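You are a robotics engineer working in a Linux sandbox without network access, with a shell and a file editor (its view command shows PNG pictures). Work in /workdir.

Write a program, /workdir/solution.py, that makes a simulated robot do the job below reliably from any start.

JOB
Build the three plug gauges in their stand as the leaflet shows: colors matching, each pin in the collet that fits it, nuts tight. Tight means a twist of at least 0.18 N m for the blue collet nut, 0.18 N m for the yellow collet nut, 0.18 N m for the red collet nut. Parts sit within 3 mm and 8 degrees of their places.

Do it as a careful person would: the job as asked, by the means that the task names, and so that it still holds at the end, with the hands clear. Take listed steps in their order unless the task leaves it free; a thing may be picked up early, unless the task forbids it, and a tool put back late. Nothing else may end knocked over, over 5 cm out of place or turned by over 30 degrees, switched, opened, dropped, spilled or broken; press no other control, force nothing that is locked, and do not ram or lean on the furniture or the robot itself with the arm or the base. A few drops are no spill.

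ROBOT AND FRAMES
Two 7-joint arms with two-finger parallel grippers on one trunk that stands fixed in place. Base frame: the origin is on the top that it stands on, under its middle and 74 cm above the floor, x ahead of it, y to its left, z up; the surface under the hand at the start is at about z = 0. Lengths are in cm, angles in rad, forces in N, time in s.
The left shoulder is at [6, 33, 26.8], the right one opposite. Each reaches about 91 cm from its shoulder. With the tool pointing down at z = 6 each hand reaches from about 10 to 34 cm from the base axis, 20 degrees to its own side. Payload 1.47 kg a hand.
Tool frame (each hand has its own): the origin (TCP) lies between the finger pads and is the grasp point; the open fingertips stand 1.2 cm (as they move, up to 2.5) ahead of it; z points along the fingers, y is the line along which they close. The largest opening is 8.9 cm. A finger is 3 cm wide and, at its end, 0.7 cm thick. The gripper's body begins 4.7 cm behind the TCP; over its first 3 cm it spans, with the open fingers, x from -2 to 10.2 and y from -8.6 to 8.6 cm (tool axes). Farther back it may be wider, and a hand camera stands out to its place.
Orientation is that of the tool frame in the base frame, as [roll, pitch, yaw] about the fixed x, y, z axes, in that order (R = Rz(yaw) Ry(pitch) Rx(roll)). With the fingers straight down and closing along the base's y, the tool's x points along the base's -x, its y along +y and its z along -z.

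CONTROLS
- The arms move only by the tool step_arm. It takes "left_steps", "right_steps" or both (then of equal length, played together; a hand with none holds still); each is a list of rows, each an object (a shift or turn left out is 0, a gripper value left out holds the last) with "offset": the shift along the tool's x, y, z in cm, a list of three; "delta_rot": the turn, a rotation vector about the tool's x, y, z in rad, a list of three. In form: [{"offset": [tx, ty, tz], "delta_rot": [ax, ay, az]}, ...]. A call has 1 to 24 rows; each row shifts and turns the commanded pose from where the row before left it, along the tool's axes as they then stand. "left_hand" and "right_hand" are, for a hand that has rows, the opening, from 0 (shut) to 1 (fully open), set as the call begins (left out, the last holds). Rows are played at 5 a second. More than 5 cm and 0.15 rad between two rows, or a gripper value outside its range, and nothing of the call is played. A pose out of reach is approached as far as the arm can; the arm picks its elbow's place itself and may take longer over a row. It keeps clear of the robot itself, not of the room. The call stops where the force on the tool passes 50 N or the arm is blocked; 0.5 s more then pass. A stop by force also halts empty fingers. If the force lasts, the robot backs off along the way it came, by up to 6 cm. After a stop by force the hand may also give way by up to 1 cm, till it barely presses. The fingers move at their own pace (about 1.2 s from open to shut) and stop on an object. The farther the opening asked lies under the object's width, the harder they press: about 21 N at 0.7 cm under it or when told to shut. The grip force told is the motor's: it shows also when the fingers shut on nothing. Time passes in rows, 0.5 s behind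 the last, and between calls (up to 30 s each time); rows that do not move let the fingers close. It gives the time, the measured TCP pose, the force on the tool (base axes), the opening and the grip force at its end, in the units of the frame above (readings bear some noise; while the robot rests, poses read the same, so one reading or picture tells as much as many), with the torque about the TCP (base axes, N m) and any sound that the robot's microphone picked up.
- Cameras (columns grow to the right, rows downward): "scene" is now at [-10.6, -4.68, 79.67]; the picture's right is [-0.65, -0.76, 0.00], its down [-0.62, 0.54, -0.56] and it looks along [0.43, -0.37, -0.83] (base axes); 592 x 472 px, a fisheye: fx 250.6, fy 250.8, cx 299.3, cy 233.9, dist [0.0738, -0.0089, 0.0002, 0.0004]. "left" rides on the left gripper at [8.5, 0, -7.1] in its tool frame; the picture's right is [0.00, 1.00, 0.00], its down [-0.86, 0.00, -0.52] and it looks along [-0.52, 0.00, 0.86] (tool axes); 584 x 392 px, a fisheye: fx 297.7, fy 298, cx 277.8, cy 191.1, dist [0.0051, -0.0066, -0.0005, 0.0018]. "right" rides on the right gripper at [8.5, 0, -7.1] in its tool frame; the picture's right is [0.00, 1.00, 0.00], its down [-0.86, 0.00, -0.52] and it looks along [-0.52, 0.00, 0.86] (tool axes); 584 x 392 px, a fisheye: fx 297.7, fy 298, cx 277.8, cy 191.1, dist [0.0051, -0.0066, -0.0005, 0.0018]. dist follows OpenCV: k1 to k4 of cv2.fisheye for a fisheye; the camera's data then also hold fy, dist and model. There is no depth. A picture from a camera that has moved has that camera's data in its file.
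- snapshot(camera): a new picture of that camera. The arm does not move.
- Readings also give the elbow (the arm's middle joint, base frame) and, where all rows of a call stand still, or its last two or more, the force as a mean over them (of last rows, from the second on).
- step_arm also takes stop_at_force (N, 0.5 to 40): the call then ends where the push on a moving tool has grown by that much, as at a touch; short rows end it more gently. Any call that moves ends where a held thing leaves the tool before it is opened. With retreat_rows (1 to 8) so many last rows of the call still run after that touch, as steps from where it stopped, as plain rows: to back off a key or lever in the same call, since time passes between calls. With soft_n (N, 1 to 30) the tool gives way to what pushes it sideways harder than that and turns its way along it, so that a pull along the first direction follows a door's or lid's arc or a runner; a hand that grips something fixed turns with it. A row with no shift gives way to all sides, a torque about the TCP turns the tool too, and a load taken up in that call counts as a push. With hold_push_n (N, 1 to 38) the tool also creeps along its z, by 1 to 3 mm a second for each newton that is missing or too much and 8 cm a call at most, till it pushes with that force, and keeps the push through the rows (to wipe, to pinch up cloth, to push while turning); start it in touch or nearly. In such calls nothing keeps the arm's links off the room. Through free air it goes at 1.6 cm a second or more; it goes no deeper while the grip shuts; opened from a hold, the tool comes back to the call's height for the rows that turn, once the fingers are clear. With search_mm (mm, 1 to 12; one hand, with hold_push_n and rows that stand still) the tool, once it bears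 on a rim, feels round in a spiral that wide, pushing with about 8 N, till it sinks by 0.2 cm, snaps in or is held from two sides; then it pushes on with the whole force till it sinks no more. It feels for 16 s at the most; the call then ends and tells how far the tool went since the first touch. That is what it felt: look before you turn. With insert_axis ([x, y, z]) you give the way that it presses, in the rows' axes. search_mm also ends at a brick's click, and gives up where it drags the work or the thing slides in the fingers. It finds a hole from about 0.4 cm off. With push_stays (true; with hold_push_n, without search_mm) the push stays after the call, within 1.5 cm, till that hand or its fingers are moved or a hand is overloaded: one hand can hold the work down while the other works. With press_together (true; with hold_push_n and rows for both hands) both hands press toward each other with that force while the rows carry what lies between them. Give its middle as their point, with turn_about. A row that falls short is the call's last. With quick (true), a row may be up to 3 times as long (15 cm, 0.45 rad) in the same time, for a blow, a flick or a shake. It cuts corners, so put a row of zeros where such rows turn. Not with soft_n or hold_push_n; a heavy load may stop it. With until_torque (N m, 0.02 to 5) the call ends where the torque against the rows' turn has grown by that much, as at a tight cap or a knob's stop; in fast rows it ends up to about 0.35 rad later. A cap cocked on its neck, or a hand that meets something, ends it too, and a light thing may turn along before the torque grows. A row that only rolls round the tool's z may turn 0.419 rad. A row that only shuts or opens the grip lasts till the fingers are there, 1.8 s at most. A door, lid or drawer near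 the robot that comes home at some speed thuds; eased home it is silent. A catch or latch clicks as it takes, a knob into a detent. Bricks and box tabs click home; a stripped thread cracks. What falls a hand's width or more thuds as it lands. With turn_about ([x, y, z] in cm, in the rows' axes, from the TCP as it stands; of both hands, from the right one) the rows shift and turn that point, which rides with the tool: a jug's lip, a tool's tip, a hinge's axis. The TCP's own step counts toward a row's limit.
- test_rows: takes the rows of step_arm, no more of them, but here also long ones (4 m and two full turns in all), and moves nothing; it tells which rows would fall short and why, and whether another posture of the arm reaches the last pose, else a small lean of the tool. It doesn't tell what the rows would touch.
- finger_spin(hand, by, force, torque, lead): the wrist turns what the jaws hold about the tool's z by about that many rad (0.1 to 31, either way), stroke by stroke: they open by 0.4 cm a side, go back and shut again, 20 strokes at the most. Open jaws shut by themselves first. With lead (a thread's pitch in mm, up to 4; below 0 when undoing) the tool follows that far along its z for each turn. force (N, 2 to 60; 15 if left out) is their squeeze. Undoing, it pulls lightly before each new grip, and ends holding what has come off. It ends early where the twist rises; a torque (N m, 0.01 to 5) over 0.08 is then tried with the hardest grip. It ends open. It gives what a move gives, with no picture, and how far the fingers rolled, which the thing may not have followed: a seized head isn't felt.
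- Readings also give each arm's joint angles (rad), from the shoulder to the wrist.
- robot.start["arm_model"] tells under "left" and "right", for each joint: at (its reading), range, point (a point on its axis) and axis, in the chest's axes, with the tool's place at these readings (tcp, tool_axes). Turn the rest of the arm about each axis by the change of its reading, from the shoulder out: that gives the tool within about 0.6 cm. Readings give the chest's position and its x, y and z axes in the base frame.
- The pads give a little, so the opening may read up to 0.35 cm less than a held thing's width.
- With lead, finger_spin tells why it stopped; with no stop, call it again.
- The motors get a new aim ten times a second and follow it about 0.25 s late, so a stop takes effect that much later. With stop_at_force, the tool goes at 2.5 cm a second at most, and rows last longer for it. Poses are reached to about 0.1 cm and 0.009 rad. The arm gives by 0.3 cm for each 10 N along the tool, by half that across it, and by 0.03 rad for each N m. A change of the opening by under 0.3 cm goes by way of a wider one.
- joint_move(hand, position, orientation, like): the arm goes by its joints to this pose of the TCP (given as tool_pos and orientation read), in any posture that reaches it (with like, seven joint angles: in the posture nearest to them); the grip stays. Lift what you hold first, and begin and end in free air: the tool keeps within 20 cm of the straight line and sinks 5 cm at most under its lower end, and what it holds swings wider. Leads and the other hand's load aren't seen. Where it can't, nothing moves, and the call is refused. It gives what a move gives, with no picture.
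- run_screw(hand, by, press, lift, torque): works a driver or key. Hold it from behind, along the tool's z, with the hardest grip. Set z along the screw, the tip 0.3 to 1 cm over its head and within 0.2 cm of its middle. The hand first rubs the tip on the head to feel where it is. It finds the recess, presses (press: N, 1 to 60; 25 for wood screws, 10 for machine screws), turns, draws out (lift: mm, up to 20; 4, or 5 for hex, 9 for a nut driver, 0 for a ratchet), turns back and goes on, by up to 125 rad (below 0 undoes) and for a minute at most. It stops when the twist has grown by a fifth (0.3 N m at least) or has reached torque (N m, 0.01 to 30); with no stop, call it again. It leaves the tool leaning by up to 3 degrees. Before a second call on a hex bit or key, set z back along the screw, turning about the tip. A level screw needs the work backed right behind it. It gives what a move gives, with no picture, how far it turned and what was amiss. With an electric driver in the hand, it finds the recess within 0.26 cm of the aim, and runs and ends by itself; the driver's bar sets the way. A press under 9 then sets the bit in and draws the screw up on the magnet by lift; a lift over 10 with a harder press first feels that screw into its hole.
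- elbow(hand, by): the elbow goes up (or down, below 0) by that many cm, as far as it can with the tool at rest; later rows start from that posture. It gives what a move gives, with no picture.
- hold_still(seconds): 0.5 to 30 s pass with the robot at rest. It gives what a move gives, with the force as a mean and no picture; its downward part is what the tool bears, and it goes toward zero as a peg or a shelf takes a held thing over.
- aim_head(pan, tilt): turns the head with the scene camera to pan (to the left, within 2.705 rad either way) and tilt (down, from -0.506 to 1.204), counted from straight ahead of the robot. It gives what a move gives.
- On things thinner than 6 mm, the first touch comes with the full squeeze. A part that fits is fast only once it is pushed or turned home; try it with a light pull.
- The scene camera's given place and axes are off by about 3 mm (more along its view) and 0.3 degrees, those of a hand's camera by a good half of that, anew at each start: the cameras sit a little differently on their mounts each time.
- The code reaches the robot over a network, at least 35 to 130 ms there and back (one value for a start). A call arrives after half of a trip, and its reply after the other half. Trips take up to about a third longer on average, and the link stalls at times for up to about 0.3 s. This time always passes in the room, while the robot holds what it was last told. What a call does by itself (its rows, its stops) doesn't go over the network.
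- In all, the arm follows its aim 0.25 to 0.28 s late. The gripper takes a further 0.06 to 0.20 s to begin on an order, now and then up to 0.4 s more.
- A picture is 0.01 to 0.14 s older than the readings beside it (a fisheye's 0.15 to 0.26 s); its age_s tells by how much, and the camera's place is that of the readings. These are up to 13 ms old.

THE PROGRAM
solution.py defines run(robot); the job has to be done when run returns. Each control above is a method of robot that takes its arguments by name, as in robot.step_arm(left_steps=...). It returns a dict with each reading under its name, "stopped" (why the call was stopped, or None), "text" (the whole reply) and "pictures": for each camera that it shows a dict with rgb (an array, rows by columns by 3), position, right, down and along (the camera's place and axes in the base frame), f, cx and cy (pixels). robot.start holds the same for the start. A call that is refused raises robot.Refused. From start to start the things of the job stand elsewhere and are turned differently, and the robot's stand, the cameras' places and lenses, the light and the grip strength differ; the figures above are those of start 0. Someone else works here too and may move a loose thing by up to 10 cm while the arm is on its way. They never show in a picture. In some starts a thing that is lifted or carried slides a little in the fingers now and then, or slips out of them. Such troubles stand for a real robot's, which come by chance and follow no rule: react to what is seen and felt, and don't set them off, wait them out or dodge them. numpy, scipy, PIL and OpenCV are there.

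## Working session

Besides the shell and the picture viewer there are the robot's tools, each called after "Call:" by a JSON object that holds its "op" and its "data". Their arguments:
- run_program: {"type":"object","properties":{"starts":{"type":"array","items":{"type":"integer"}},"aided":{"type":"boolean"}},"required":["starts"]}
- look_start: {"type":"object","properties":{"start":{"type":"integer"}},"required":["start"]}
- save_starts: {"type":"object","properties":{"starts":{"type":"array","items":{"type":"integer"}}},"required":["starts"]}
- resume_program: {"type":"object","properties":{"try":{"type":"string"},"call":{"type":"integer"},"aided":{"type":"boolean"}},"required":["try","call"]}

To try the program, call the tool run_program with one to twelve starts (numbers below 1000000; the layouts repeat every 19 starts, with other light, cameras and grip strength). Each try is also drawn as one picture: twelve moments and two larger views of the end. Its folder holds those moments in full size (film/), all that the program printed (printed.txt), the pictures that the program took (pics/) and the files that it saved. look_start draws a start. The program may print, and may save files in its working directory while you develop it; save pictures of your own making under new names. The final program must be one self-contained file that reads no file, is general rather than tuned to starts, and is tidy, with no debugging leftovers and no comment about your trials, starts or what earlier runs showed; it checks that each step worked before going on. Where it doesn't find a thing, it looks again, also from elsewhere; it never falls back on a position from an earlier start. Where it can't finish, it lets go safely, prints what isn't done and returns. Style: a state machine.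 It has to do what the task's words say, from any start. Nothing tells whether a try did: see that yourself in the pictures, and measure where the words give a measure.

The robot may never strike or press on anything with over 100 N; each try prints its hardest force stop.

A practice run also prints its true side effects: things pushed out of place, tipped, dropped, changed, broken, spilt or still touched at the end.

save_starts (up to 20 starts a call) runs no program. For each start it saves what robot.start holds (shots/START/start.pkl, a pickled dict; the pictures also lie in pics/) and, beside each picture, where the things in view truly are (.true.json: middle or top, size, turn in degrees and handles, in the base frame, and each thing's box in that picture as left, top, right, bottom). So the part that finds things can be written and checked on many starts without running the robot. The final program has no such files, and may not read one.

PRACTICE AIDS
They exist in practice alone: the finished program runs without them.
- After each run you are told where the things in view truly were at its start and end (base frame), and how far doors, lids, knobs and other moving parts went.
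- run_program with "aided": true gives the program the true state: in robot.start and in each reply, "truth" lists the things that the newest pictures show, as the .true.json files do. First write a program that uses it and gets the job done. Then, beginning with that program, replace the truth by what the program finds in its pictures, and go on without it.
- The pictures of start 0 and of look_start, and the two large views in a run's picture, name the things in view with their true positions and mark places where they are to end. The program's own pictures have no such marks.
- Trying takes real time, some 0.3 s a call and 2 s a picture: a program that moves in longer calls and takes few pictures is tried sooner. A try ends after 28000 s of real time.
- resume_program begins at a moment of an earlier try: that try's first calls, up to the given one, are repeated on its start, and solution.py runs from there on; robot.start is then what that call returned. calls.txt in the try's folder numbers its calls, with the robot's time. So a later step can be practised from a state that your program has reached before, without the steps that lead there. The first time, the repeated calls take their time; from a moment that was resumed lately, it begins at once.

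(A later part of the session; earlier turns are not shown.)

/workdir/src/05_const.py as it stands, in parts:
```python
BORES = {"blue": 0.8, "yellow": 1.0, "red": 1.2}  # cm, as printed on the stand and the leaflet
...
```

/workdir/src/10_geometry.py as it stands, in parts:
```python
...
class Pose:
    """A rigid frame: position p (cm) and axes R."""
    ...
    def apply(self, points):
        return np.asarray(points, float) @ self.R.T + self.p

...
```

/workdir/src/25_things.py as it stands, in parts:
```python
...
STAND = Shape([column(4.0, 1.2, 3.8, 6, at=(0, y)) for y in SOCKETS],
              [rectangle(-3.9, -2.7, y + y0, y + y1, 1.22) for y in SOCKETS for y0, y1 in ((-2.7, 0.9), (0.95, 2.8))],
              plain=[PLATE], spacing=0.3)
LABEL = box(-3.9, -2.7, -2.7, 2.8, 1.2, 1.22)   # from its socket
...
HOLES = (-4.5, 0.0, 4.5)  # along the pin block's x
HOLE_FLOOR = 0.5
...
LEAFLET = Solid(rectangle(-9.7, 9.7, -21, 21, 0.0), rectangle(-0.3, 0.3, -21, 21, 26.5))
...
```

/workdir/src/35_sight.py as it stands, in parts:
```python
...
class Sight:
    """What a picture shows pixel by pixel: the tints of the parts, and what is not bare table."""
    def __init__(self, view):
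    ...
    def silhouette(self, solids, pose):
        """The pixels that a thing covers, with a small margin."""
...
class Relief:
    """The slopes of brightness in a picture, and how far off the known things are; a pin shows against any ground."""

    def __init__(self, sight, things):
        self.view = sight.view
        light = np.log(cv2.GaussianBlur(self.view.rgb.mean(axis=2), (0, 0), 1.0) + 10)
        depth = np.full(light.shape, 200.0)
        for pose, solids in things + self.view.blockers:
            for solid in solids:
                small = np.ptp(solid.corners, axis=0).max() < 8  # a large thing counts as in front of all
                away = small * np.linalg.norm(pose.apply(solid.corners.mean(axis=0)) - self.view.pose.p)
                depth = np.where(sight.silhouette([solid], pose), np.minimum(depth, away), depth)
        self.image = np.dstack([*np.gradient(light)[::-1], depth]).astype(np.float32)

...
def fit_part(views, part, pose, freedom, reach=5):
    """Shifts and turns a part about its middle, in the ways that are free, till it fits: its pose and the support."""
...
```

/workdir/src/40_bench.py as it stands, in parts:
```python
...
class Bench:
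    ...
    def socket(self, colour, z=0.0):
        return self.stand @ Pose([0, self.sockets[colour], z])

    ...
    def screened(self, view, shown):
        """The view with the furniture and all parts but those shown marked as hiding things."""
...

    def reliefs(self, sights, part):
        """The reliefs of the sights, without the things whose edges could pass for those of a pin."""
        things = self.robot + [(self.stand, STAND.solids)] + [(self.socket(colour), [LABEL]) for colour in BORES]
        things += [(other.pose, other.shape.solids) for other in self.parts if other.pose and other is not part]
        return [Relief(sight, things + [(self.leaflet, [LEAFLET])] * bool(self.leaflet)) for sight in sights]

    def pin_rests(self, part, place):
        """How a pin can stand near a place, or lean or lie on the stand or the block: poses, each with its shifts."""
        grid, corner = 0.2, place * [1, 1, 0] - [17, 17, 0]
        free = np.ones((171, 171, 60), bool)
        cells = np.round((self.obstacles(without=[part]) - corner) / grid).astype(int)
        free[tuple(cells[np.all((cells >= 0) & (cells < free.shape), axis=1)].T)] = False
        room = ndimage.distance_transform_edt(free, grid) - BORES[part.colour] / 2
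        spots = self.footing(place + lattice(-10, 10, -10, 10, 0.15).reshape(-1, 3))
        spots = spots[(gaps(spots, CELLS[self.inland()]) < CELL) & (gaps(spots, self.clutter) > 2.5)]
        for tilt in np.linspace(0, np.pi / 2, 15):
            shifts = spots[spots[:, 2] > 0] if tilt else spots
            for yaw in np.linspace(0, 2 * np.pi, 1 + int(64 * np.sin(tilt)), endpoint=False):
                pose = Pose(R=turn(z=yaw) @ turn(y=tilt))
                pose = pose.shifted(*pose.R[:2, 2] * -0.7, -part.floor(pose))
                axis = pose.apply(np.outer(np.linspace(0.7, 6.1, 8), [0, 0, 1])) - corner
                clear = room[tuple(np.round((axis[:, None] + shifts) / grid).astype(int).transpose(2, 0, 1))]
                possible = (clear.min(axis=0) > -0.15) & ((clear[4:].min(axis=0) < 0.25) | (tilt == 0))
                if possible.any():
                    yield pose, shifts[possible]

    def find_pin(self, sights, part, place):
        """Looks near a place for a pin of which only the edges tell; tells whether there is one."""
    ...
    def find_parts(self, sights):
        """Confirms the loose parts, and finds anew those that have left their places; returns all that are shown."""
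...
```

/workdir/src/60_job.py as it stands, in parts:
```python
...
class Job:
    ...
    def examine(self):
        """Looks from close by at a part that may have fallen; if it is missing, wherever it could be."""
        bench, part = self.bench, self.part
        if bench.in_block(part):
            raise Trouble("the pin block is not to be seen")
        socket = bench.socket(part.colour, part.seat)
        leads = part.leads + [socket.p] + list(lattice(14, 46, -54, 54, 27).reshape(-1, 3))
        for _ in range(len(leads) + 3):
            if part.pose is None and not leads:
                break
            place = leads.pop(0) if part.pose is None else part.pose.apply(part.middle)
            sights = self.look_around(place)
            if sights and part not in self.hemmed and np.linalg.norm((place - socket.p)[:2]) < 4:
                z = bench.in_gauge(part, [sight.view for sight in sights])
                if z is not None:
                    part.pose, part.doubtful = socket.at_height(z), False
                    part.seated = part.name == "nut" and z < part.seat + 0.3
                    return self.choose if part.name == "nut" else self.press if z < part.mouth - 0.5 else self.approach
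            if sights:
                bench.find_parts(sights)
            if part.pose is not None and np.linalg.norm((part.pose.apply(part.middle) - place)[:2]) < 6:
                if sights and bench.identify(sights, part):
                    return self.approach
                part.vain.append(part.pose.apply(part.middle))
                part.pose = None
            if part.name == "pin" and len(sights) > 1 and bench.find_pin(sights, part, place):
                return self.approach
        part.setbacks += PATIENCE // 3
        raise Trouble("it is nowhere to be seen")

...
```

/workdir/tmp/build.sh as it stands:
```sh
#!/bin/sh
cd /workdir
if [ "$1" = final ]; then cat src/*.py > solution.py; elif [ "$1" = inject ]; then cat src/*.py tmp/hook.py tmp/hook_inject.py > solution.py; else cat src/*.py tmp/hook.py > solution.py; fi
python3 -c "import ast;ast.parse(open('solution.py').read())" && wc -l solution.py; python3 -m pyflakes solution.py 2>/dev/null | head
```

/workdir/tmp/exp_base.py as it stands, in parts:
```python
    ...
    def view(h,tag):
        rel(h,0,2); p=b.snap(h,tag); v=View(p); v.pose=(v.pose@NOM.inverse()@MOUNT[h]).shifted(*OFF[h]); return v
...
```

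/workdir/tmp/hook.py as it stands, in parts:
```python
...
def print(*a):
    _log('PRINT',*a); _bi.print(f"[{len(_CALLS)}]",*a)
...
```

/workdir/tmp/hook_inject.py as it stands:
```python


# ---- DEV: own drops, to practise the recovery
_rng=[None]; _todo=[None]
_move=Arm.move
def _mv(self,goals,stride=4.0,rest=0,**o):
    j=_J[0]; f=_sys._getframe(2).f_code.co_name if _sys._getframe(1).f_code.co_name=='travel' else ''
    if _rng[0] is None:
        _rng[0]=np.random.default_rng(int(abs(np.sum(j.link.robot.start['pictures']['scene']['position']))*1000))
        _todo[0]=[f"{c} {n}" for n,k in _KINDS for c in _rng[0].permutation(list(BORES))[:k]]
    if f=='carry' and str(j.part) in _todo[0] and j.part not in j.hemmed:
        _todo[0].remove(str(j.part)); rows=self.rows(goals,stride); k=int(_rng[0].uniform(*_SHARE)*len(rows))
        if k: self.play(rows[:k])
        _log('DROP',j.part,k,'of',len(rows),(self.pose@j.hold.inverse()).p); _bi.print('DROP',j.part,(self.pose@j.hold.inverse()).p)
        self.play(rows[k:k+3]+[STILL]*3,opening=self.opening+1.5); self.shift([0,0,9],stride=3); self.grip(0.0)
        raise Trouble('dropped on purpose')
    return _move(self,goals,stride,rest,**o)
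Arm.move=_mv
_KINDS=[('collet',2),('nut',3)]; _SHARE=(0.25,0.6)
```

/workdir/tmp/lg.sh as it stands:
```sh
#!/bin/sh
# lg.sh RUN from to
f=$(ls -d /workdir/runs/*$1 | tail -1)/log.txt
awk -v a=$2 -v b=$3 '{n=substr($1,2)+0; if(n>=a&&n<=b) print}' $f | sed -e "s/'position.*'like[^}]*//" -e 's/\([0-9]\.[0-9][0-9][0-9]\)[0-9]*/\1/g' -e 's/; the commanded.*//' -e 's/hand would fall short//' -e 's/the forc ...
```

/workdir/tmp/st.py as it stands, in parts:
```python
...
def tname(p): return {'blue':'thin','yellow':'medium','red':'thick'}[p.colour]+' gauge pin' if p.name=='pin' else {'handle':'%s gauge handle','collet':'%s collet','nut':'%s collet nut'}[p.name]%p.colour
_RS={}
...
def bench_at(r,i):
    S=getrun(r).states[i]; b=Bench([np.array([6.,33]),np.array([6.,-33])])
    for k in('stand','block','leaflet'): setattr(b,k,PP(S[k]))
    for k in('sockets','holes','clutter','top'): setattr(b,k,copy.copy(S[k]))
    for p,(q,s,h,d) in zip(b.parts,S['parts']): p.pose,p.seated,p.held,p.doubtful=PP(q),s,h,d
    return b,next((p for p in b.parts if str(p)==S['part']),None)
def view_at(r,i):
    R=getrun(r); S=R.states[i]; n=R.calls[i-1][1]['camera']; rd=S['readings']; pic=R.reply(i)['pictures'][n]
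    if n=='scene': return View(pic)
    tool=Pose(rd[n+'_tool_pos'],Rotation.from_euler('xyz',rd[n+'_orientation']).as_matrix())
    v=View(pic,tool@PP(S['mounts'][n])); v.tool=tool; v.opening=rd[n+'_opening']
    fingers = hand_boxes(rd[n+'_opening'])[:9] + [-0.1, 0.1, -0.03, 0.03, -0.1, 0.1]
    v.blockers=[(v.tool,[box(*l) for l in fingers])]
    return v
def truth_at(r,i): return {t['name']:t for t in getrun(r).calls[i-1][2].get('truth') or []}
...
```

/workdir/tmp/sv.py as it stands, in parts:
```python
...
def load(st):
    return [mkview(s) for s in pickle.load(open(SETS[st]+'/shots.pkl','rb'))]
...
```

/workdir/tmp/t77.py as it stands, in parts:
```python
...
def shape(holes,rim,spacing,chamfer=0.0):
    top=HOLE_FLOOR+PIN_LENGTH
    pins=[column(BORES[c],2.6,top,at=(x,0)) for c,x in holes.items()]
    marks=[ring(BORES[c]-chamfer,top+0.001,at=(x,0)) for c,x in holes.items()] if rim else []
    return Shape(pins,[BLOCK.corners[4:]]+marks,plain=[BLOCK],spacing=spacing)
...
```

```bash
cd /workdir && tmp/lg.sh 024_start131 540 1928 | grep "find_pin True\|identify True" | cut -c1-120; python3 - <<'E'
import re
p='src/35_sight.py'; s=open(p).read()
old=s[s.index('    def __init__(self, sight, things):\n        self.view = sight.view\n        light'):s.index('        self.image = np.dstack([*np.gradient')]
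new='''    def __init__(self, sight, things, misleading):
        self.view = sight.view
        light = np.log(cv2.GaussianBlur(self.view.rgb.mean(axis=2), (0, 0), 1.0) + 10)
        depth = 200.0 * np.all([sight.silhouette(solids, pose) == 0 for pose, solids in misleading], axis=0)
        for pose, solids in things + self.view.blockers:
            for solid in solids:
                away = np.linalg.norm(pose.apply(solid.corners.mean(axis=0)) - self.view.pose.p)
                depth = np.where(sight.silhouette([solid], pose), np.minimum(depth, away), depth)
'''
s=s.replace(old,new); open(p,'w').write(s)
p='src/40_bench.py'; s=open(p).read()
old=s[s.index('    def reliefs(self'):s.index('    def pin_rests(')]
new='''    def reliefs(self, sights, part):
        """The reliefs of the sights, without the things whose edges could pass for those of a pin."""
        things = [(other.pose, other.shape.solids) for other in self.parts if other.pose and other is not part]
        misleading = self.robot + [(self.socket(colour), [LABEL]) for colour in BORES]
        misleading += [(self.leaflet, [LEAFLET])] * bool(self.leaflet)
        return [Relief(sight, things + [(self.stand, STAND.solids)], misleading) for sight in sights]

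    def back_in_hole(self, sights, part, place):
        """Looks whether a pin has fallen back into a hole of the block near a place, and takes note if so."""
        views = [self.screened(sight.view, [part]) for sight in sights]
        for x in set(HOLES) - set(self.holes.values()):
            pose = self.block @ Pose([x, 0, HOLE_FLOOR])
            if np.linalg.norm((pose.p - place)[:2]) < 4 and fit_part(views, part, pose, [1, 1, 0, 0, 0, 0], 3)[1] > 0.55:
                self.holes[part.colour], part.pose, part.doubtful = x, pose, False
                return True
        return False

'''
s=s.replace(old,new); open(p,'w').write(s)
E
tmp/build.sh; cat > tmp/t90.py <<'E'
exec(open('/workdir/tmp/st.py').read())
jobs=pickle.load(open('tmp/pinjobs.pkl','rb'))
jobs=[('024_start131',np.array([31.7,-40.1]),g,None,1) for g in ([460,464,469],[473,477,482],[460,464],[464,469])]+jobs
for r,c,g,t,near in jobs:
    for k in list(_RS):
        if k!=r: del _RS[k]
    b,part=bench_at(r,g[-1])
    if b.block is None: continue
    xs=[x for x in set(HOLES)-set(b.holes.values()) if np.linalg.norm(b.block.apply([x,0,0])[:2]-c)<7]
    if not xs: continue
    views=[b.screened(view_at(r,i),[part]) for i in g]
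    print(r,g,part,[(x,round(fit_part(views,part,b.block@Pose([x,0,HOLE_FLOOR]),[1,1,0,0,0,0],3)[1],2)) for x in xs], truth_at(r,g[0]).get(tname(part),{}).get('centre'))
E
python3 tmp/t90.py
```

```text
[658]    find_pin True [ 23.75 -15.08   4.43] yaw 43 tilt 12
[1468]    find_pin True [ 23.27 -23.38   1.8 ] yaw 90 tilt 90
[1589]    find_pin True [ 23.75 -15.22   4.43] yaw 42 tilt 13
2072 solution.py
024_start131 [460, 464, 469] red pin [(0.0, 0.87), (-4.5, 0.1), (4.5, 0.06)] [31.7, -40.1, 3.7]
024_start131 [473, 477, 482] red pin [(0.0, 0.79), (-4.5, 0.1), (4.5, 0.08)] [31.7, -40.1, 3.7]
024_start131 [460, 464] red pin [(0.0, 0.87), (-4.5, 0.06), (4.5, 0.06)] [31.7, -40.1, 3.7]
024_start131 [464, 469] red pin [(0.0, 0.86), (-4.5, 0.1), (4.5, 0.08)] [31.7, -40.1, 3.7]
019_start60 [704, 708, 713] blue pin [(4.5, 0.14)] [26.5, -23.6, 3.2]
019_start60 [1160, 1164, 1169] blue pin [(4.5, 0.15)] [26.5, -23.6, 3.2]
019_start64 [673, 677, 681] blue pin [(4.5, 0.15)] [31.0, -3.8, 3.2]
019_start64 [842, 846, 851] blue pin [(4.5, 0.14)] [31.0, -3.8, 3.2]
019_start64 [939, 943, 948] blue pin [(4.5, 0.12)] [31.0, -3.8, 3.2]
019_start70 [763, 767, 772] blue pin [(4.5, 0.15)] [26.1, 7.4, 1.6]
019_start70 [919, 923, 928] blue pin [(4.5, 0.17)] [26.1, 7.4, 1.6]
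019_start70 [1221, 1225, 1230] blue pin [(4.5, 0.09)] [26.1, 7.4, 1.6]
019_start72 [1584, 1588, 1593] blue pin [(4.5, 0.14)] [26.9, -26.4, 5.8]
019_start73 [1292, 1296, 1301] yellow pin [(-4.5, 0.1)] [25.8, -28.3, 1.7]
019_start73 [1442, 1446, 1451] yellow pin [(4.5, 0.08)] [25.8, -28.3, 1.7]
019_start75 [556, 560, 565] red pin [(-4.5, 0.08)] [37.2, -10.3, 0.6]
019_start75 [727, 731, 736] red pin [(-4.5, 0.11)] [37.2, -10.3, 0.6]
020_start72 [1544, 1548, 1553] blue pin [(4.5, 0.12)] [26.7, -26.5, 5.8]
023_start116 [412, 416, 421] yellow pin [(-4.5, 0.13)] [27.1, -19.9, 4.2]
```

```bash
cd /workdir && python3 - <<'E'
p='src/60_job.py'; s=open(p).read()
s=s.replace('''            if sights:
                bench.find_parts(sights)
''','''            if sights and part.name == "pin" and bench.back_in_hole(sights, part, place):
                return self.approach
            if sights:
                bench.find_parts(sights)
''')
open(p,'w').write(s)
p='src/40_bench.py'; s=open(p).read()
s=s.replace('''            pose = self.block @ Pose([x, 0, HOLE_FLOOR])
            if np.linalg.norm((pose.p - place)[:2]) < 4 and fit_part(views, part, pose, [1, 1, 0, 0, 0, 0], 3)[1] > 0.55:
''','''            pose = self.block @ Pose([x, 0, HOLE_FLOOR])
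            if np.linalg.norm(pose.p - place) < 7 and fit_part(views, part, pose, [1, 1, 0, 0, 0, 0], 3)[1] > 0.55:
''')
open(p,'w').write(s)
E
tmp/build.sh; cat > tmp/t91.py <<'E'
exec(open('/workdir/tmp/st.py').read())
jobs=pickle.load(open('tmp/pinjobs.pkl','rb')); n=fp=0
for r,c,g,t,near in jobs[int(sys.argv[1])::2]:
    for k in list(_RS):
        if k!=r: del _RS[k]
    b,part=bench_at(r,g[-1]); S=[Sight(view_at(r,i)) for i in g]
    ok=b.find_pin(S,part,np.r_[c,0]); e=np.linalg.norm(part.pose.apply(part.middle)-t['centre']) if t and ok else 99
    if ok or (near and 1.4<t['centre'][2]<8): print(r[2]+r[9:],g[0],len(g),'NEAR t%d z%.1f'%(t['tilt'],t['centre'][2]) if near else '',ok,'e %.1f'%e,flush=True)
E
(python3 tmp/t91.py 0 > tmp/o0.txt & python3 tmp/t91.py 1 > tmp/o1.txt; wait); sort tmp/o0.txt tmp/o1.txt | grep -v "^\[" 
```

```text
2074 solution.py
060 610 3 NEAR t0 z3.2 True e 0.0
064 479 3 NEAR t0 z3.2 True e 0.0
072 1468 3 NEAR t0 z5.8 True e 0.0
072 1544 3 NEAR t0 z5.8 True e 0.1
078 632 3 NEAR t0 z3.2 True e 0.1
3116 399 3 NEAR t29 z4.2 False e 99.0
3116 480 3 NEAR t29 z4.2 True e 0.1
3116 531 3 NEAR t29 z4.2 False e 99.0
3116 605 3 NEAR t29 z4.2 True e 0.1
3116 768 3 NEAR t29 z4.2 True e 0.1
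3116 826 3  True e 0.1
960 1160 3 NEAR t0 z3.2 True e 0.1
960 1375 3 NEAR t0 z3.2 True e 0.0
960 691 3 NEAR t0 z3.2 True e 0.0
960 704 3 NEAR t0 z3.2 True e 0.1
964 631 3 NEAR t0 z3.2 False e 99.0
964 644 3 NEAR t0 z3.2 True e 0.1
964 687 3 NEAR t0 z3.2 False e 99.0
964 914 3 NEAR t0 z3.2 True e 0.1
970 734 3 NEAR t90 z1.6 True e 0.4
972 1508 3 NEAR t0 z5.8 True e 0.0
972 1584 3 NEAR t0 z5.8 True e 0.0
973 1265 3 NEAR t90 z1.7 True e 0.6
973 1348 3  True e 0.1
```

```bash
cd /workdir && cp tmp/hook_inject.py tmp/hook_inject_old.py && python3 - <<'E'
p='tmp/hook_inject.py'; s=open(p).read()
s=s.replace("k=int(_rng[0].uniform(*_SHARE)*len(rows))","k=int(_rng[0].uniform(*_SHARE)*len(rows))\n        if j.part.name=='pin' and not _first: _first.append(1); k=0; rows=[]")
s=s.replace("_KINDS=[('collet',2),('nut',3)]; _SHARE=(0.25,0.6)","_first=[]; _KINDS=[('pin',2),('nut',1)]; _SHARE=(0.5,0.95)")
open(p,'w').write(s)
E
tmp/build.sh inject
```

```text
2094 solution.py
```

Call:
{"op": "run_program", "data": {"starts": [131,132,135,136,137,138,139,90], "aided": true}}

```text
start 131: the program ran to its end; ended at 3243 s after 1971 calls; force stops 0; side effects: pg nut blue on the floor; picture: runs/025_start131/film.png
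truly, at the start (base frame, cm): blue gauge handle middle [12.1, 12.1, 4.1], turned 34.0 degrees; blue collet middle [40.7, -9.8, 1.5], turned -113.0 degrees; thin gauge pin middle [34.5, -43.6, 3.7], turned -53.0 degrees; yellow gauge handle middle [39.0, 3.3, 4.1], turned -153.0 degrees; yellow collet middle [18.1, 7.8, 1.5], turned -153.0 degrees; medium gauge pin middle [29.1, -36.4, 3.7], turned -53.0 degrees; red gauge handle middle [12.0, -5.4, 4.1], turned -167.0 degrees; red collet middle [28.5, 4.9, 1.5], turned 83.0 degrees; thick gauge pin middle [31.8, -40.0, 3.7], turned -53.0 degrees; blue collet nut middle [35.7, -18.1, 1.2], turned 161.0 degrees; yellow collet nut middle [16.3, -14.9, 1.2], turned 31.0 degrees; red collet nut middle [39.6, -2.9, 1.2], turned 109.0 degrees; leaflet middle [59.6, -10.6, 13.3], turned -92.0 degrees; pin block middle [31.8, -40.0, 1.3], turned -53.0 degrees; mug middle [62.5, 30.0, 4.8], turned 50.0 degrees
truly, at the end (base frame, cm): blue gauge handle middle [26.5, -7.0, 5.3], turned 30.0 degrees; blue collet middle [26.5, -7.0, 8.9], turned -120.0 degrees; thin gauge pin middle [26.5, -6.9, 10.4], turned -4.0 degrees; yellow gauge handle middle [26.5, -15.0, 5.3], turned -30.0 degrees; medium gauge pin middle [26.5, -15.0, 10.4], turned -3.0 degrees; red gauge handle middle [26.5, -23.0, 5.3], turned 150.0 degrees; thick gauge pin middle [26.5, -22.9, 10.4], turned -58.0 degrees; yellow collet nut middle [26.5, -15.0, 9.5], turned 146.0 degrees; red collet nut middle [26.5, -23.0, 9.5], turned 43.0 degrees; pin block middle [31.7, -40.0, 1.3], turned -53.0 degrees
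[208] carry (yellow collet): it does not sit in the fingers as it should
[211] carry (yellow collet): it does not sit in the fingers as it should
[214] carry (yellow collet): it does not sit in the fingers as it should
DROP blue pin [ 34.38 -43.59   3.69]
[327] carry (blue pin): dropped on purpose
DROP yellow pin [ 27.82 -26.58  11.83]
[449] carry (yellow pin): dropped on purpose
[503] set_down (yellow pin): the right arm did not get there (stopped in row 10 (right hand): the held thing left the tool; the commanded pose is now the measured one)
[636] insert (yellow pin): it stays 2.1 cm too high
[657] confirm (yellow pin): it is not seen in its place
DROP blue nut [ 29.13 -10.01  15.28]
[850] carry (blue nut): dropped on purpose
[1090] examine (blue nut): it is nowhere to be seen
[1314] examine (blue nut): it is nowhere to be seen
[1688] examine (blue nut): it is nowhere to be seen
[1912] examine (blue nut): it is nowhere to be seen
[1971] Not done: the blue nut is not in its place
[1971] t 3242.9 cpu 294

start 132: the program ran to its end; ended at 3270 s after 1882 calls; force stops 1, the hardest at 56 N; side effects: none; picture: runs/025_start132/film.png
truly, at the start (base frame, cm): blue gauge handle middle [34.9, -1.0, 4.1], turned -143.0 degrees; blue collet middle [44.7, 2.5, 1.5], turned 111.0 degrees; thin gauge pin middle [40.0, -25.3, 3.7], turned -89.0 degrees; yellow gauge handle middle [44.0, 35.0, 4.1], turned -69.0 degrees; yellow collet middle [19.7, 33.4, 1.5], turned -13.0 degrees; medium gauge pin middle [39.8, -16.3, 3.7], turned -89.0 degrees; red gauge handle middle [32.5, 33.4, 4.1], turned -64.0 degrees; red collet middle [39.4, 33.3, 1.5], turned -15.0 degrees; thick gauge pin middle [39.9, -20.8, 3.7], turned -89.0 degrees; blue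 collet nut middle [20.3, -29.0, 1.2], turned -43.0 degrees; yellow collet nut middle [32.4, -12.6, 1.2], turned 71.0 degrees; red collet nut middle [38.2, -8.4, 1.2], turned -72.0 degrees; leaflet middle [59.8, 2.2, 13.3], turned -96.0 degrees; pin block middle [39.9, -20.8, 1.3], turned -89.0 degrees; mug middle [62.5, 50.0, 4.8], turned 50.0 degrees; calculator middle [61.5, -37.0, 1.0], turned -104.0 degrees
truly, at the end (base frame, cm): blue gauge handle middle [26.5, 13.0, 5.3], turned -151.0 degrees; blue collet middle [26.5, 13.0, 8.8], turned -88.0 degrees; thin gauge pin middle [26.5, 12.9, 10.4], turned 105.0 degrees; yellow gauge handle middle [26.5, 5.0, 5.3], turned -152.0 degrees; medium gauge pin middle [26.5, 5.0, 10.4], turned 2.0 degrees; red gauge handle middle [26.5, -3.0, 5.3], turned 148.0 degrees; thick gauge pin middle [26.5, -3.0, 10.4], turned 87.0 degrees; blue collet nut middle [26.5, 13.0, 9.5], turned -126.0 degrees; yellow collet nut middle [26.5, 5.0, 9.5], turned -161.0 degrees; red collet nut middle [26.5, -3.0, 9.5], turned 13.0 degrees; pin block middle [39.8, -20.9, 1.3], turned -89.0 degrees
[152] insert (red handle): the left arm did not get there (stopped in row 3 (left hand): the force on the tool passed its limit at 56 N (the readings are from after the stop); the commanded pose is now the measured one)
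[167] insert (red handle): it stays 2.6 cm too high
[186] insert (red handle): it stays 2.5 cm too high
DROP blue pin [ 40.03 -25.29   3.92]
[404] carry (blue pin): dropped on purpose
[447] make_room (blue pin): no arm can take it
[516] make_room (blue pin): no arm can take it
[585] make_room (blue pin): no arm can take it
[654] make_room (blue pin): no arm can take it
[722] make_room (blue pin): no arm can take it
[786] make_room (blue pin): no arm can take it
[852] make_room (blue pin): no arm can take it
[944] approach (blue pin): it is not where it was
[1035] approach (blue pin): it is not where it was
DROP yellow pin [31.45 -2.84  7.03]
[1116] carry (yellow pin): dropped on purpose
[1209] approach (yellow pin): it is not where it was
[1298] set_down (yellow pin): the left arm did not get there (stopped in row 8 (left hand): the held thing left the tool; the commanded pose is now the measured one)
DROP red nut [30.14 -4.61 15.4 ]
[1506] carry (red nut): dropped on purpose
[1712] grasp (blue pin): the fingers shut on 0.00 cm
[1882] All three gauges are built and their nuts are tight.
[1882] t 3270.0 cpu 457

start 135: the program ran to its end; ended at 3923 s after 2188 calls; force stops 0; side effects: none; picture: runs/025_start135/film.png
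truly, at the start (base frame, cm): blue gauge handle middle [48.9, 20.5, 4.1], turned 36.0 degrees; blue collet middle [31.4, 18.3, 1.5], turned 4.0 degrees; thin gauge pin middle [32.3, -49.8, 3.7], turned -79.0 degrees; yellow gauge handle middle [14.1, 2.9, 4.1], turned 58.0 degrees; yellow collet middle [40.2, 3.6, 1.5], turned 128.0 degrees; medium gauge pin middle [30.6, -41.0, 3.7], turned -79.0 degrees; red gauge handle middle [25.2, 13.7, 4.1], turned 52.0 degrees; red collet middle [32.4, -11.6, 1.5], turned 115.0 degrees; thick gauge pin middle [31.5, -45.4, 3.7], turned -79.0 degrees; blue collet nut middle [19.5, -9.5, 1.2], turned 82.0 degrees; yellow collet nut middle [19.6, -35.2, 1.2], turned -7.0 degrees; red collet nut middle [38.8, -22.0, 1.2], turned 168.0 degrees; leaflet middle [57.3, -19.9, 13.3], turned -78.0 degrees; mug middle [62.5, 30.0, 4.8], turned 50.0 degrees
truly, at the end (base frame, cm): blue gauge handle middle [26.5, -7.0, 5.3], turned 150.0 degrees; blue collet middle [26.5, -7.0, 8.8], turned 0.0 degrees; thin gauge pin middle [26.5, -7.0, 10.4], turned 124.0 degrees; yellow gauge handle middle [26.5, -15.0, 5.3], turned -90.0 degrees; medium gauge pin middle [26.5, -15.0, 10.4], turned 178.0 degrees; red gauge handle middle [26.5, -23.0, 5.3], turned -91.0 degrees; thick gauge pin middle [26.5, -23.0, 10.4], turned -114.0 degrees; blue collet nut middle [26.5, -7.0, 9.5], turned -75.0 degrees; yellow collet nut middle [26.5, -15.0, 9.5], turned -6.0 degrees; red collet nut middle [26.5, -23.0, 9.5], turned -171.0 degrees; pin block middle [31.2, -45.6, 1.3], turned -79.0 degrees; leaflet middle [58.2, -23.7, 13.3], turned -81.0 degrees
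DROP blue pin [ 32.47 -49.99   3.68]
[323] carry (blue pin): dropped on purpose
[605] approach (blue pin): it is not where it was
[878] examine (blue pin): it is nowhere to be seen
[1121] grasp (blue pin): the fingers shut on 1.18 cm
[1381] examine (blue pin): it is nowhere to be seen
DROP red pin [ 27.94 -31.07   5.78]
[1500] carry (red pin): dropped on purpose
DROP red nut [ 31.46 -22.7   15.  ]
[1699] carry (red nut): dropped on purpose
[1809] confirm (red nut): it is not seen in its place
[2027] approach (blue pin): it is not where it was
[2188] All three gauges are built and their nuts are tight.
[2188] t 3923.2 cpu 593

start 136: the program ran to its end; ended at 3521 s after 2301 calls; force stops 0; side effects: pg nut yellow on the floor; picture: runs/025_start136/film.png
truly, at the start (base frame, cm): blue gauge handle middle [34.4, 17.9, 4.1], turned -10.0 degrees; blue collet middle [28.7, 5.1, 1.5], turned -25.0 degrees; thin gauge pin middle [27.6, -29.0, 3.7], turned -125.0 degrees; yellow gauge handle middle [31.0, -1.4, 4.1], turned -98.0 degrees; yellow collet middle [35.6, 26.8, 1.5], turned -64.0 degrees; medium gauge pin middle [32.8, -21.6, 3.7], turned -125.0 degrees; red gauge handle middle [2.5, 8.2, 4.1], turned -116.0 degrees; red collet middle [27.4, 33.3, 1.5], turned 97.0 degrees; thick gauge pin middle [30.2, -25.3, 3.7], turned -125.0 degrees; blue collet nut middle [34.2, 5.4, 1.2], turned 141.0 degrees; yellow collet nut middle [1.4, -16.0, 1.2], turned -103.0 degrees; red collet nut middle [30.0, -11.3, 1.2], turned -135.0 degrees; leaflet middle [55.3, -11.7, 13.3], turned -88.0 degrees; mug middle [57.5, 40.0, 4.8], turned 50.0 degrees; pin block middle [30.2, -25.3, 1.3], turned -125.0 degrees
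truly, at the end (base frame, cm): blue gauge handle middle [21.5, 3.0, 5.3], turned 88.0 degrees; thin gauge pin middle [21.5, 3.0, 10.4], turned 146.0 degrees; yellow gauge handle middle [21.5, -5.0, 5.3], turned 150.0 degrees; yellow collet middle [21.5, -5.0, 8.9], turned -60.0 degrees; medium gauge pin middle [21.5, -5.0, 10.4], turned -117.0 degrees; red gauge handle middle [21.5, -13.0, 5.3], turned -89.0 degrees; thick gauge pin middle [21.5, -13.0, 10.4], turned -119.0 degrees; blue collet nut middle [21.5, 3.0, 9.5], turned 92.0 degrees; yellow collet nut middle [-102.1, 7.4, -72.4], turned -23.0 degrees; red collet nut middle [21.5, -13.0, 9.5], turned -89.0 degrees; pin block middle [30.2, -25.3, 1.3], turned -125.0 degrees; mug middle [57.5, 40.0, 4.8], turned 50.0 degrees; calculator middle [56.5, -47.0, 1.0], turned -104.0 degrees
[81] carry (blue handle): the left arm did not get there (stopped in row 12 (left hand): the held thing left the tool; the commanded pose is now the measured one)
[152] insert (blue handle): it stays 2.4 cm too high
[173] examine (blue handle): the right arm did not get there (out of reach)
DROP blue pin [ 27.56 -29.03   3.82]
[499] carry (blue pin): dropped on purpose
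DROP yellow pin [ 25.58 -11.24   6.64]
[624] carry (yellow pin): dropped on purpose
DROP yellow nut [  7.58 -11.42  24.11]
[951] carry (yellow nut): dropped on purpose
[1187] examine (yellow nut): it is nowhere to be seen
[1422] examine (yellow nut): it is nowhere to be seen
[1656] examine (yellow nut): it is nowhere to be seen
[2006] examine (yellow nut): it is nowhere to be seen
[2241] examine (yellow nut): it is nowhere to be seen
[2301] Not done: the yellow nut is not in its place
[2301] t 3521.4 cpu 268

start 137: the program ran to its end; ended at 1293 s after 783 calls; force stops 0; side effects: none; picture: runs/025_start137/film.png
truly, at the start (base frame, cm): blue gauge handle middle [35.3, -1.3, 4.1], turned -97.0 degrees; blue collet middle [45.0, 4.8, 1.5], turned -169.0 degrees; thin gauge pin middle [36.8, -30.5, 3.7], turned -59.0 degrees; yellow gauge handle middle [11.8, 3.3, 4.1], turned -163.0 degrees; yellow collet middle [24.7, 24.1, 1.5], turned 96.0 degrees; medium gauge pin middle [32.1, -22.8, 3.7], turned -59.0 degrees; red gauge handle middle [45.5, 10.1, 4.1], turned 35.0 degrees; red collet middle [46.4, 23.9, 1.5], turned -161.0 degrees; thick gauge pin middle [34.5, -26.6, 3.7], turned -59.0 degrees; blue collet nut middle [13.6, -4.2, 1.2], turned 123.0 degrees; yellow collet nut middle [11.0, -14.5, 1.2], turned 147.0 degrees; red collet nut middle [12.6, -24.8, 1.2], turned -50.0 degrees; leaflet middle [60.9, 6.4, 13.3], turned -91.0 degrees; pin block middle [34.5, -26.6, 1.3], turned -59.0 degrees; calculator middle [61.5, -37.0, 1.0], turned -104.0 degrees; mug middle [62.5, 50.0, 4.8], turned 50.0 degrees
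truly, at the end (base frame, cm): blue gauge handle middle [26.5, 13.0, 5.3], turned -91.0 degrees; thin gauge pin middle [26.5, 13.0, 10.4], turned 3.0 degrees; yellow gauge handle middle [26.5, 5.0, 5.3], turned 89.0 degrees; medium gauge pin middle [26.5, 5.0, 10.4], turned -16.0 degrees; red gauge handle middle [26.5, -3.0, 5.3], turned 88.0 degrees; red collet middle [26.5, -3.0, 8.8], turned -32.0 degrees; thick gauge pin middle [26.5, -3.0, 10.4], turned 34.0 degrees; blue collet nut middle [26.5, 13.0, 9.5], turned 111.0 degrees; yellow collet nut middle [26.5, 5.0, 9.5], turned -99.0 degrees; red collet nut middle [26.5, -3.0, 9.5], turned -132.0 degrees; pin block middle [34.6, -26.6, 1.3], turned -59.0 degrees; mug middle [62.5, 50.0, 4.8], turned 50.0 degrees
DROP blue pin [ 36.78 -30.38   3.89]
[311] carry (blue pin): dropped on purpose
DROP red pin [ 29.73 -12.38   4.74]
[469] carry (red pin): dropped on purpose
DROP blue nut [21.18  6.14 12.98]
[563] carry (blue nut): dropped on purpose
[783] All three gauges are built and their nuts are tight.
[783] t 1293.1 cpu 107

start 138: the program ran to its end; ended at 1980 s after 1105 calls; force stops 0; side effects: none; picture: runs/025_start138/film.png
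truly, at the start (base frame, cm): blue gauge handle middle [27.0, 3.4, 4.1], turned -29.0 degrees; blue collet middle [35.0, -24.9, 1.5], turned 82.0 degrees; thin gauge pin middle [30.1, -48.4, 3.7], turned -83.0 degrees; yellow gauge handle middle [21.1, -0.8, 4.1], turned 100.0 degrees; yellow collet middle [28.1, 21.9, 1.5], turned 51.0 degrees; medium gauge pin middle [29.0, -39.4, 3.7], turned -83.0 degrees; red gauge handle middle [19.5, 19.5, 4.1], turned 175.0 degrees; red collet middle [38.0, -19.1, 1.5], turned 84.0 degrees; thick gauge pin middle [29.5, -43.9, 3.7], turned -83.0 degrees; blue collet nut middle [17.7, -16.7, 1.2], turned 112.0 degrees; yellow collet nut middle [32.4, -31.9, 1.2], turned -65.0 degrees; red collet nut middle [34.3, -14.0, 1.2], turned 157.0 degrees; leaflet middle [56.1, -23.2, 13.3], turned -92.0 degrees; mug middle [62.5, 30.0, 4.8], turned 50.0 degrees; pin block middle [29.5, -43.9, 1.3], turned -83.0 degrees
truly, at the end (base frame, cm): blue gauge handle middle [26.5, -7.0, 5.3], turned -31.0 degrees; thin gauge pin middle [26.5, -7.0, 10.4], turned -148.0 degrees; yellow gauge handle middle [26.5, -15.0, 5.3], turned 29.0 degrees; medium gauge pin middle [26.5, -15.0, 10.4], turned -15.0 degrees; red gauge handle middle [26.5, -23.0, 5.3], turned -150.0 degrees; thick gauge pin middle [26.5, -23.0, 10.4], turned -11.0 degrees; blue collet nut middle [26.5, -7.0, 9.5], turned -46.0 degrees; yellow collet nut middle [26.5, -15.0, 9.5], turned 36.0 degrees; red collet nut middle [26.5, -23.0, 9.5], turned -79.0 degrees; pin block middle [29.6, -44.0, 1.3], turned -82.0 degrees; leaflet middle [56.2, -23.2, 13.3], turned -92.0 degrees
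DROP blue pin [ 30.15 -48.33   3.77]
[303] carry (blue pin): dropped on purpose
DROP red pin [ 27.6  -29.5    7.73]
[454] carry (red pin): dropped on purpose
[551] carry (red pin): the right arm did not get there (stopped in row 12 (right hand): the held thing left the tool; the commanded pose is now the measured one)
[634] approach (red pin): it is not where it was
[717] grasp (red pin): the left arm did not get there (stopped in row 7 (left hand): the held thing left the tool; the commanded pose is now the measured one)
DROP red nut [ 29.52 -19.29  15.37]
[981] carry (red nut): dropped on purpose
[1105] All three gauges are built and their nuts are tight.
[1105] t 1980.4 cpu 229

start 139: the program ran to its end; ended at 1422 s after 842 calls; force stops 0; side effects: none; picture: runs/025_start139/film.png
truly, at the start (base frame, cm): blue gauge handle middle [34.8, -5.9, 4.1], turned -14.0 degrees; blue collet middle [36.1, -10.5, 1.5], turned -174.0 degrees; thin gauge pin middle [28.8, -41.3, 3.7], turned -86.0 degrees; yellow gauge handle middle [29.4, -7.5, 4.1], turned 134.0 degrees; yellow collet middle [28.8, 25.5, 1.5], turned 137.0 degrees; medium gauge pin middle [28.2, -32.3, 3.7], turned -86.0 degrees; red gauge handle middle [39.7, 5.9, 4.1], turned -133.0 degrees; red collet middle [31.7, 7.2, 1.5], turned 69.0 degrees; thick gauge pin middle [28.5, -36.8, 3.7], turned -86.0 degrees; blue collet nut middle [28.0, -50.7, 1.2], turned -144.0 degrees; yellow collet nut middle [38.4, -23.6, 1.2], turned 108.0 degrees; red collet nut middle [40.3, -31.1, 1.2], turned 25.0 degrees; leaflet middle [54.5, -2.3, 13.3], turned -86.0 degrees; calculator middle [56.5, -47.0, 1.0], turned -104.0 degrees; pin block middle [28.5, -36.8, 1.3], turned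 -86.0 degrees
truly, at the end (base frame, cm): blue gauge handle middle [21.5, 3.0, 5.3], turned -31.0 degrees; thin gauge pin middle [21.5, 3.0, 10.4], turned -15.0 degrees; yellow gauge handle middle [21.5, -5.0, 5.3], turned -152.0 degrees; medium gauge pin middle [21.5, -5.0, 10.4], turned 164.0 degrees; red gauge handle middle [21.5, -13.0, 5.3], turned 148.0 degrees; red collet middle [21.5, -13.0, 8.8], turned 60.0 degrees; thick gauge pin middle [21.5, -12.9, 10.4], turned -88.0 degrees; blue collet nut middle [21.5, 3.0, 9.5], turned -113.0 degrees; yellow collet nut middle [21.5, -5.0, 9.5], turned 9.0 degrees; red collet nut middle [21.5, -13.0, 9.5], turned 49.0 degrees; pin block middle [28.5, -36.6, 1.3], turned -86.0 degrees; mug middle [57.5, 40.0, 4.8], turned 50.0 degrees; calculator middle [56.5, -47.0, 1.0], turned -104.0 degrees
DROP blue pin [ 28.85 -41.31   3.81]
[321] carry (blue pin): dropped on purpose
DROP red pin [ 25.76 -23.32   4.8 ]
[481] carry (red pin): dropped on purpose
DROP yellow nut [ 29.09 -13.25   7.36]
[659] carry (yellow nut): dropped on purpose
[842] All three gauges are built and their nuts are tight.
[842] t 1421.6 cpu 132

start 90: the program ran to its end; ended at 1234 s after 728 calls; force stops 0; side effects: none; picture: runs/025_start90/film.png
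truly, at the start (base frame, cm): blue gauge handle middle [27.3, 16.7, 4.1], turned -55.0 degrees; blue collet middle [19.2, 37.4, 1.5], turned -135.0 degrees; thin gauge pin middle [26.5, -25.2, 3.7], turned -83.0 degrees; yellow gauge handle middle [8.6, 10.4, 4.1], turned 112.0 degrees; yellow collet middle [36.8, 32.6, 1.5], turned -73.0 degrees; medium gauge pin middle [25.4, -16.3, 3.7], turned -83.0 degrees; red gauge handle middle [34.4, 18.1, 4.1], turned 100.0 degrees; red collet middle [22.2, 50.8, 1.5], turned 130.0 degrees; thick gauge pin middle [26.0, -20.8, 3.7], turned -83.0 degrees; blue collet nut middle [21.8, 10.2, 1.2], turned 134.0 degrees; yellow collet nut middle [28.2, 7.0, 1.2], turned 31.0 degrees; red collet nut middle [14.9, -24.1, 1.2], turned 163.0 degrees; leaflet middle [48.6, 5.7, 13.3], turned -90.0 degrees; mug middle [52.5, 55.0, 4.8], turned 50.0 degrees; pin block middle [26.0, -20.8, 1.3], turned -83.0 degrees
truly, at the end (base frame, cm): blue gauge handle middle [16.5, 18.0, 5.3], turned -30.0 degrees; blue collet middle [16.5, 18.0, 8.8], turned -174.0 degrees; thin gauge pin middle [16.5, 18.0, 10.4], turned 5.0 degrees; yellow gauge handle middle [16.5, 10.0, 5.3], turned 89.0 degrees; medium gauge pin middle [16.5, 10.0, 10.4], turned 111.0 degrees; red gauge handle middle [16.5, 2.0, 5.3], turned 30.0 degrees; thick gauge pin middle [16.5, 2.0, 10.4], turned 89.0 degrees; blue collet nut middle [16.5, 18.0, 9.5], turned 140.0 degrees; yellow collet nut middle [16.5, 10.0, 9.5], turned -37.0 degrees; red collet nut middle [16.5, 2.0, 9.5], turned 98.0 degrees; mug middle [52.5, 55.0, 4.8], turned 50.0 degrees; pin block middle [26.0, -20.7, 1.3], turned -83.0 degrees; calculator middle [51.5, -32.0, 1.0], turned -104.0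 degrees
DROP blue pin [ 26.6  -25.2    3.73]
[304] carry (blue pin): dropped on purpose
DROP yellow pin [19.56  1.23 11.95]
[436] carry (yellow pin): dropped on purpose
DROP blue nut [16.41 17.92 15.38]
[560] carry (blue nut): dropped on purpose
[728] All three gauges are built and their nuts are tight.
[728] t 1233.7 cpu 114
```

```bash
cd /workdir; tmp/lg.sh 025_start132 138 215 | cut -c1-230
```

```text
[139]    true [32.5, 33.4, 4.1] -64.0 tilt 0 
[139]    refine 0.911 [32.46 33.33  4.1 ] yaw -33 tilt 0
[139] GRASP red handle left t=188.6
[141]    step_arm {'stop_at_force': 6} [32.48, 33.32, 6.24] F [1.1, -0.7, 1.2] o 4.21 0.0  
[142]    step_arm {'left_hand': 0.0} [32.43, 33.33, 6.27] F [0.0, -0.4, 1.2] o 2.42 27.9  
[144] CARRY red handle left t=197.7
[146]    true [32.5, 33.3, 5.3] -63.0 tilt 2 heldoff [-0.04  0.03  1.96]
[146]    hold [-0.21 -0.22  6.27] lean 0.083 [0.28 0.34 0.27 0.23 0.26 0.31 0.38 0.35]
[149] INSERT red handle left t=205.8
[152]    step_arm {} [26.73, -2.98, 12.3] F [0.7, 0.2, 1.9] o 2.13 27.9 stopped in row 3 (left hand): the force on the tool passed its limit at 56 N (the readings are fro
[152] PRINT insert (red handle): the left arm did not get there (stopped in row 3 (left hand): the force on the tool passed its limit at 56 N (the readings are from after
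[152] RECOVER red handle left t=209.2
[153] CARRY red handle left t=210.6
[155]    true [26.7, -3.1, 11.1] -165.0 tilt 2 heldoff [-0.37 -0.02  2.23]
[155]    hold [-0.12 -0.08  8.35] lean 0.048 [0.29 0.31 0.33 0.29 0.27 0.36 0.41 0.47]
[157] INSERT red handle left t=216.3
[159]    true [26.5, -3.1, 9.3] 76.0 tilt 0 heldoff [-0.15 -0.09  0.17]
[159]    hold [-0.12 -0.08  8.35] lean 0.048 [0.41 0.41 0.38 0.36 0.38 0.45 0.42 0.53]
[159]    fit aim [-0.01  0.04] sup 0.95 seen 0.90
[162]    step_arm {'stop_at_force': 4} [26.71, -3.1, 12.31] F [0.5, -0.7, 0.2] o 2.13 28.4 stopped in row 3 (left hand): TOUCH
[163]    step_arm {'hold_push_n': 6, 'search_mm': 3} [26.42, -3.05, 12.12] F [3.7, 0.7, 4.2] o 2.13 28.2  
[164]    step_arm {'stop_at_force': 4} [26.38, -3.03, 12.13] F [1.3, -0.9, 0.3] o 2.13 27.9 stopped in row 2 (left hand): TOUCH
[165]    step_arm {'hold_push_n': 6, 'search_mm': 5} [26.18, -3.1, 12.16] F [-1.2, -1.4, 5.3] o 2.13 28.5  
[166]    step_arm {'stop_at_force': 4} [26.18, -3.06, 12.18] F [0.3, -1.4, 1.9] o 2.13 27.9 stopped in row 2 (left hand): TOUCH
[167]    step_arm {'hold_push_n': 7} [26.18, -3.11, 12.16] F [0.0, -1.0, 5.6] o 2.13 27.9  
[167] PRINT insert (red handle): it stays 2.6 cm too high
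[167] RECOVER red handle left t=258.9
[168] CARRY red handle left t=260.3
[170]    true [26.3, -3.0, 10.7] 78.0 tilt 3 heldoff [-0.36 -0.13  0.16]
[170]    hold [-0.15 -0.18  8.39] lean 0.116 [0.51 0.69 0.41 0.32 0.29 0.37 0.38 0.39]
[173] INSERT red handle left t=268.1
[175]    true [26.4, -2.8, 9.3] -103.0 tilt 0 heldoff [-0.16 -0.1   0.18]
[175]    hold [-0.15 -0.16  8.4 ] lean 0.116 [0.66 0.66 0.43 0.41 0.36 0.35 0.45 0.53]
[175]    fit aim [-0.04 -0.02] sup 0.92 seen 0.75
[181]    step_arm {'stop_at_force': 4} [26.36, -3.03, 12.18] F [1.1, -0.3, 0.0] o 2.13 28.3 stopped in row 4 (left hand): TOUCH
[182]    step_arm {'hold_push_n': 6, 'search_mm': 3} [26.19, -3.14, 12.14] F [0.3, 3.7, 4.9] o 2.13 28.2  
[183]    step_arm {'stop_at_force': 4} [26.1, -3.14, 12.15] F [1.3, 2.6, 2.4] o 2.13 27.6 stopped in row 2 (left hand): TOUCH
[184]    step_arm {'hold_push_n': 6, 'search_mm': 5} [26.57, -2.96, 12.13] F [-3.9, 1.6, 6.6] o 2.13 27.7  
[185]    step_arm {'stop_at_force': 4} [26.62, -2.92, 12.12] F [0.0, 0.0, 1.6] o 2.13 27.8 stopped in row 3 (left hand): TOUCH
[186]    step_arm {'hold_push_n': 7} [26.71, -2.94, 12.13] F [-3.6, 0.4, 5.2] o 2.13 27.3  
[186] PRINT insert (red handle): it stays 2.5 cm too high
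[186] RECOVER red handle left t=313.8
[187] SET_DOWN red handle left t=315.2
[191]    step_arm {'stop_at_force': 3} [22.08, -18.25, 8.55] F [0.7, 0.3, 0.6] o 2.13 27.5 stopped in row 12 (left hand): TOUCH
[192]    step_arm {'left_hand': 0.441} [22.08, -18.25, 8.55] F [-0.1, 0.2, -0.6] o 3.84 0.1  
[195] EXAMINE red handle left t=330.5
[201]    step_arm {'right_hand': 0.674} [26.95, -17.95, 17.12] F [-0.1, 0.3, -0.1] o 5.95 0.0  
[203]    MOVED red gauge handle [26.4, -2.8, 9.3] [22.2, -18.2, 4.1] 75.0 0
[203]    true [22.2, -18.2, 4.1] 75.0 tilt 0 
[205]    step_arm {'right_hand': 0.674} [17.63, -15.53, 16.64] F [-0.7, -0.5, -0.4] o 5.95 0.0  
[207]    true [22.2, -18.2, 4.1] 75.0 tilt 0 
[209]    step_arm {'right_hand': 0.674} [23.58, -19.52, 16.97] F [0.4, 0.2, -0.2] o 5.95 0.1  
[210]    step_arm {'right_hand': 0.674} [22.18, -22.91, 17.09] F [-0.7, 0.7, 0.0] o 5.95 0.0  
[212]    true [22.2, -18.2, 4.1] 75.0 tilt 0 
[212]    identify True [ 22.21 -18.17   4.1 ] yaw -14 tilt 0
[212] APPROACH red handle right t=362.5
```

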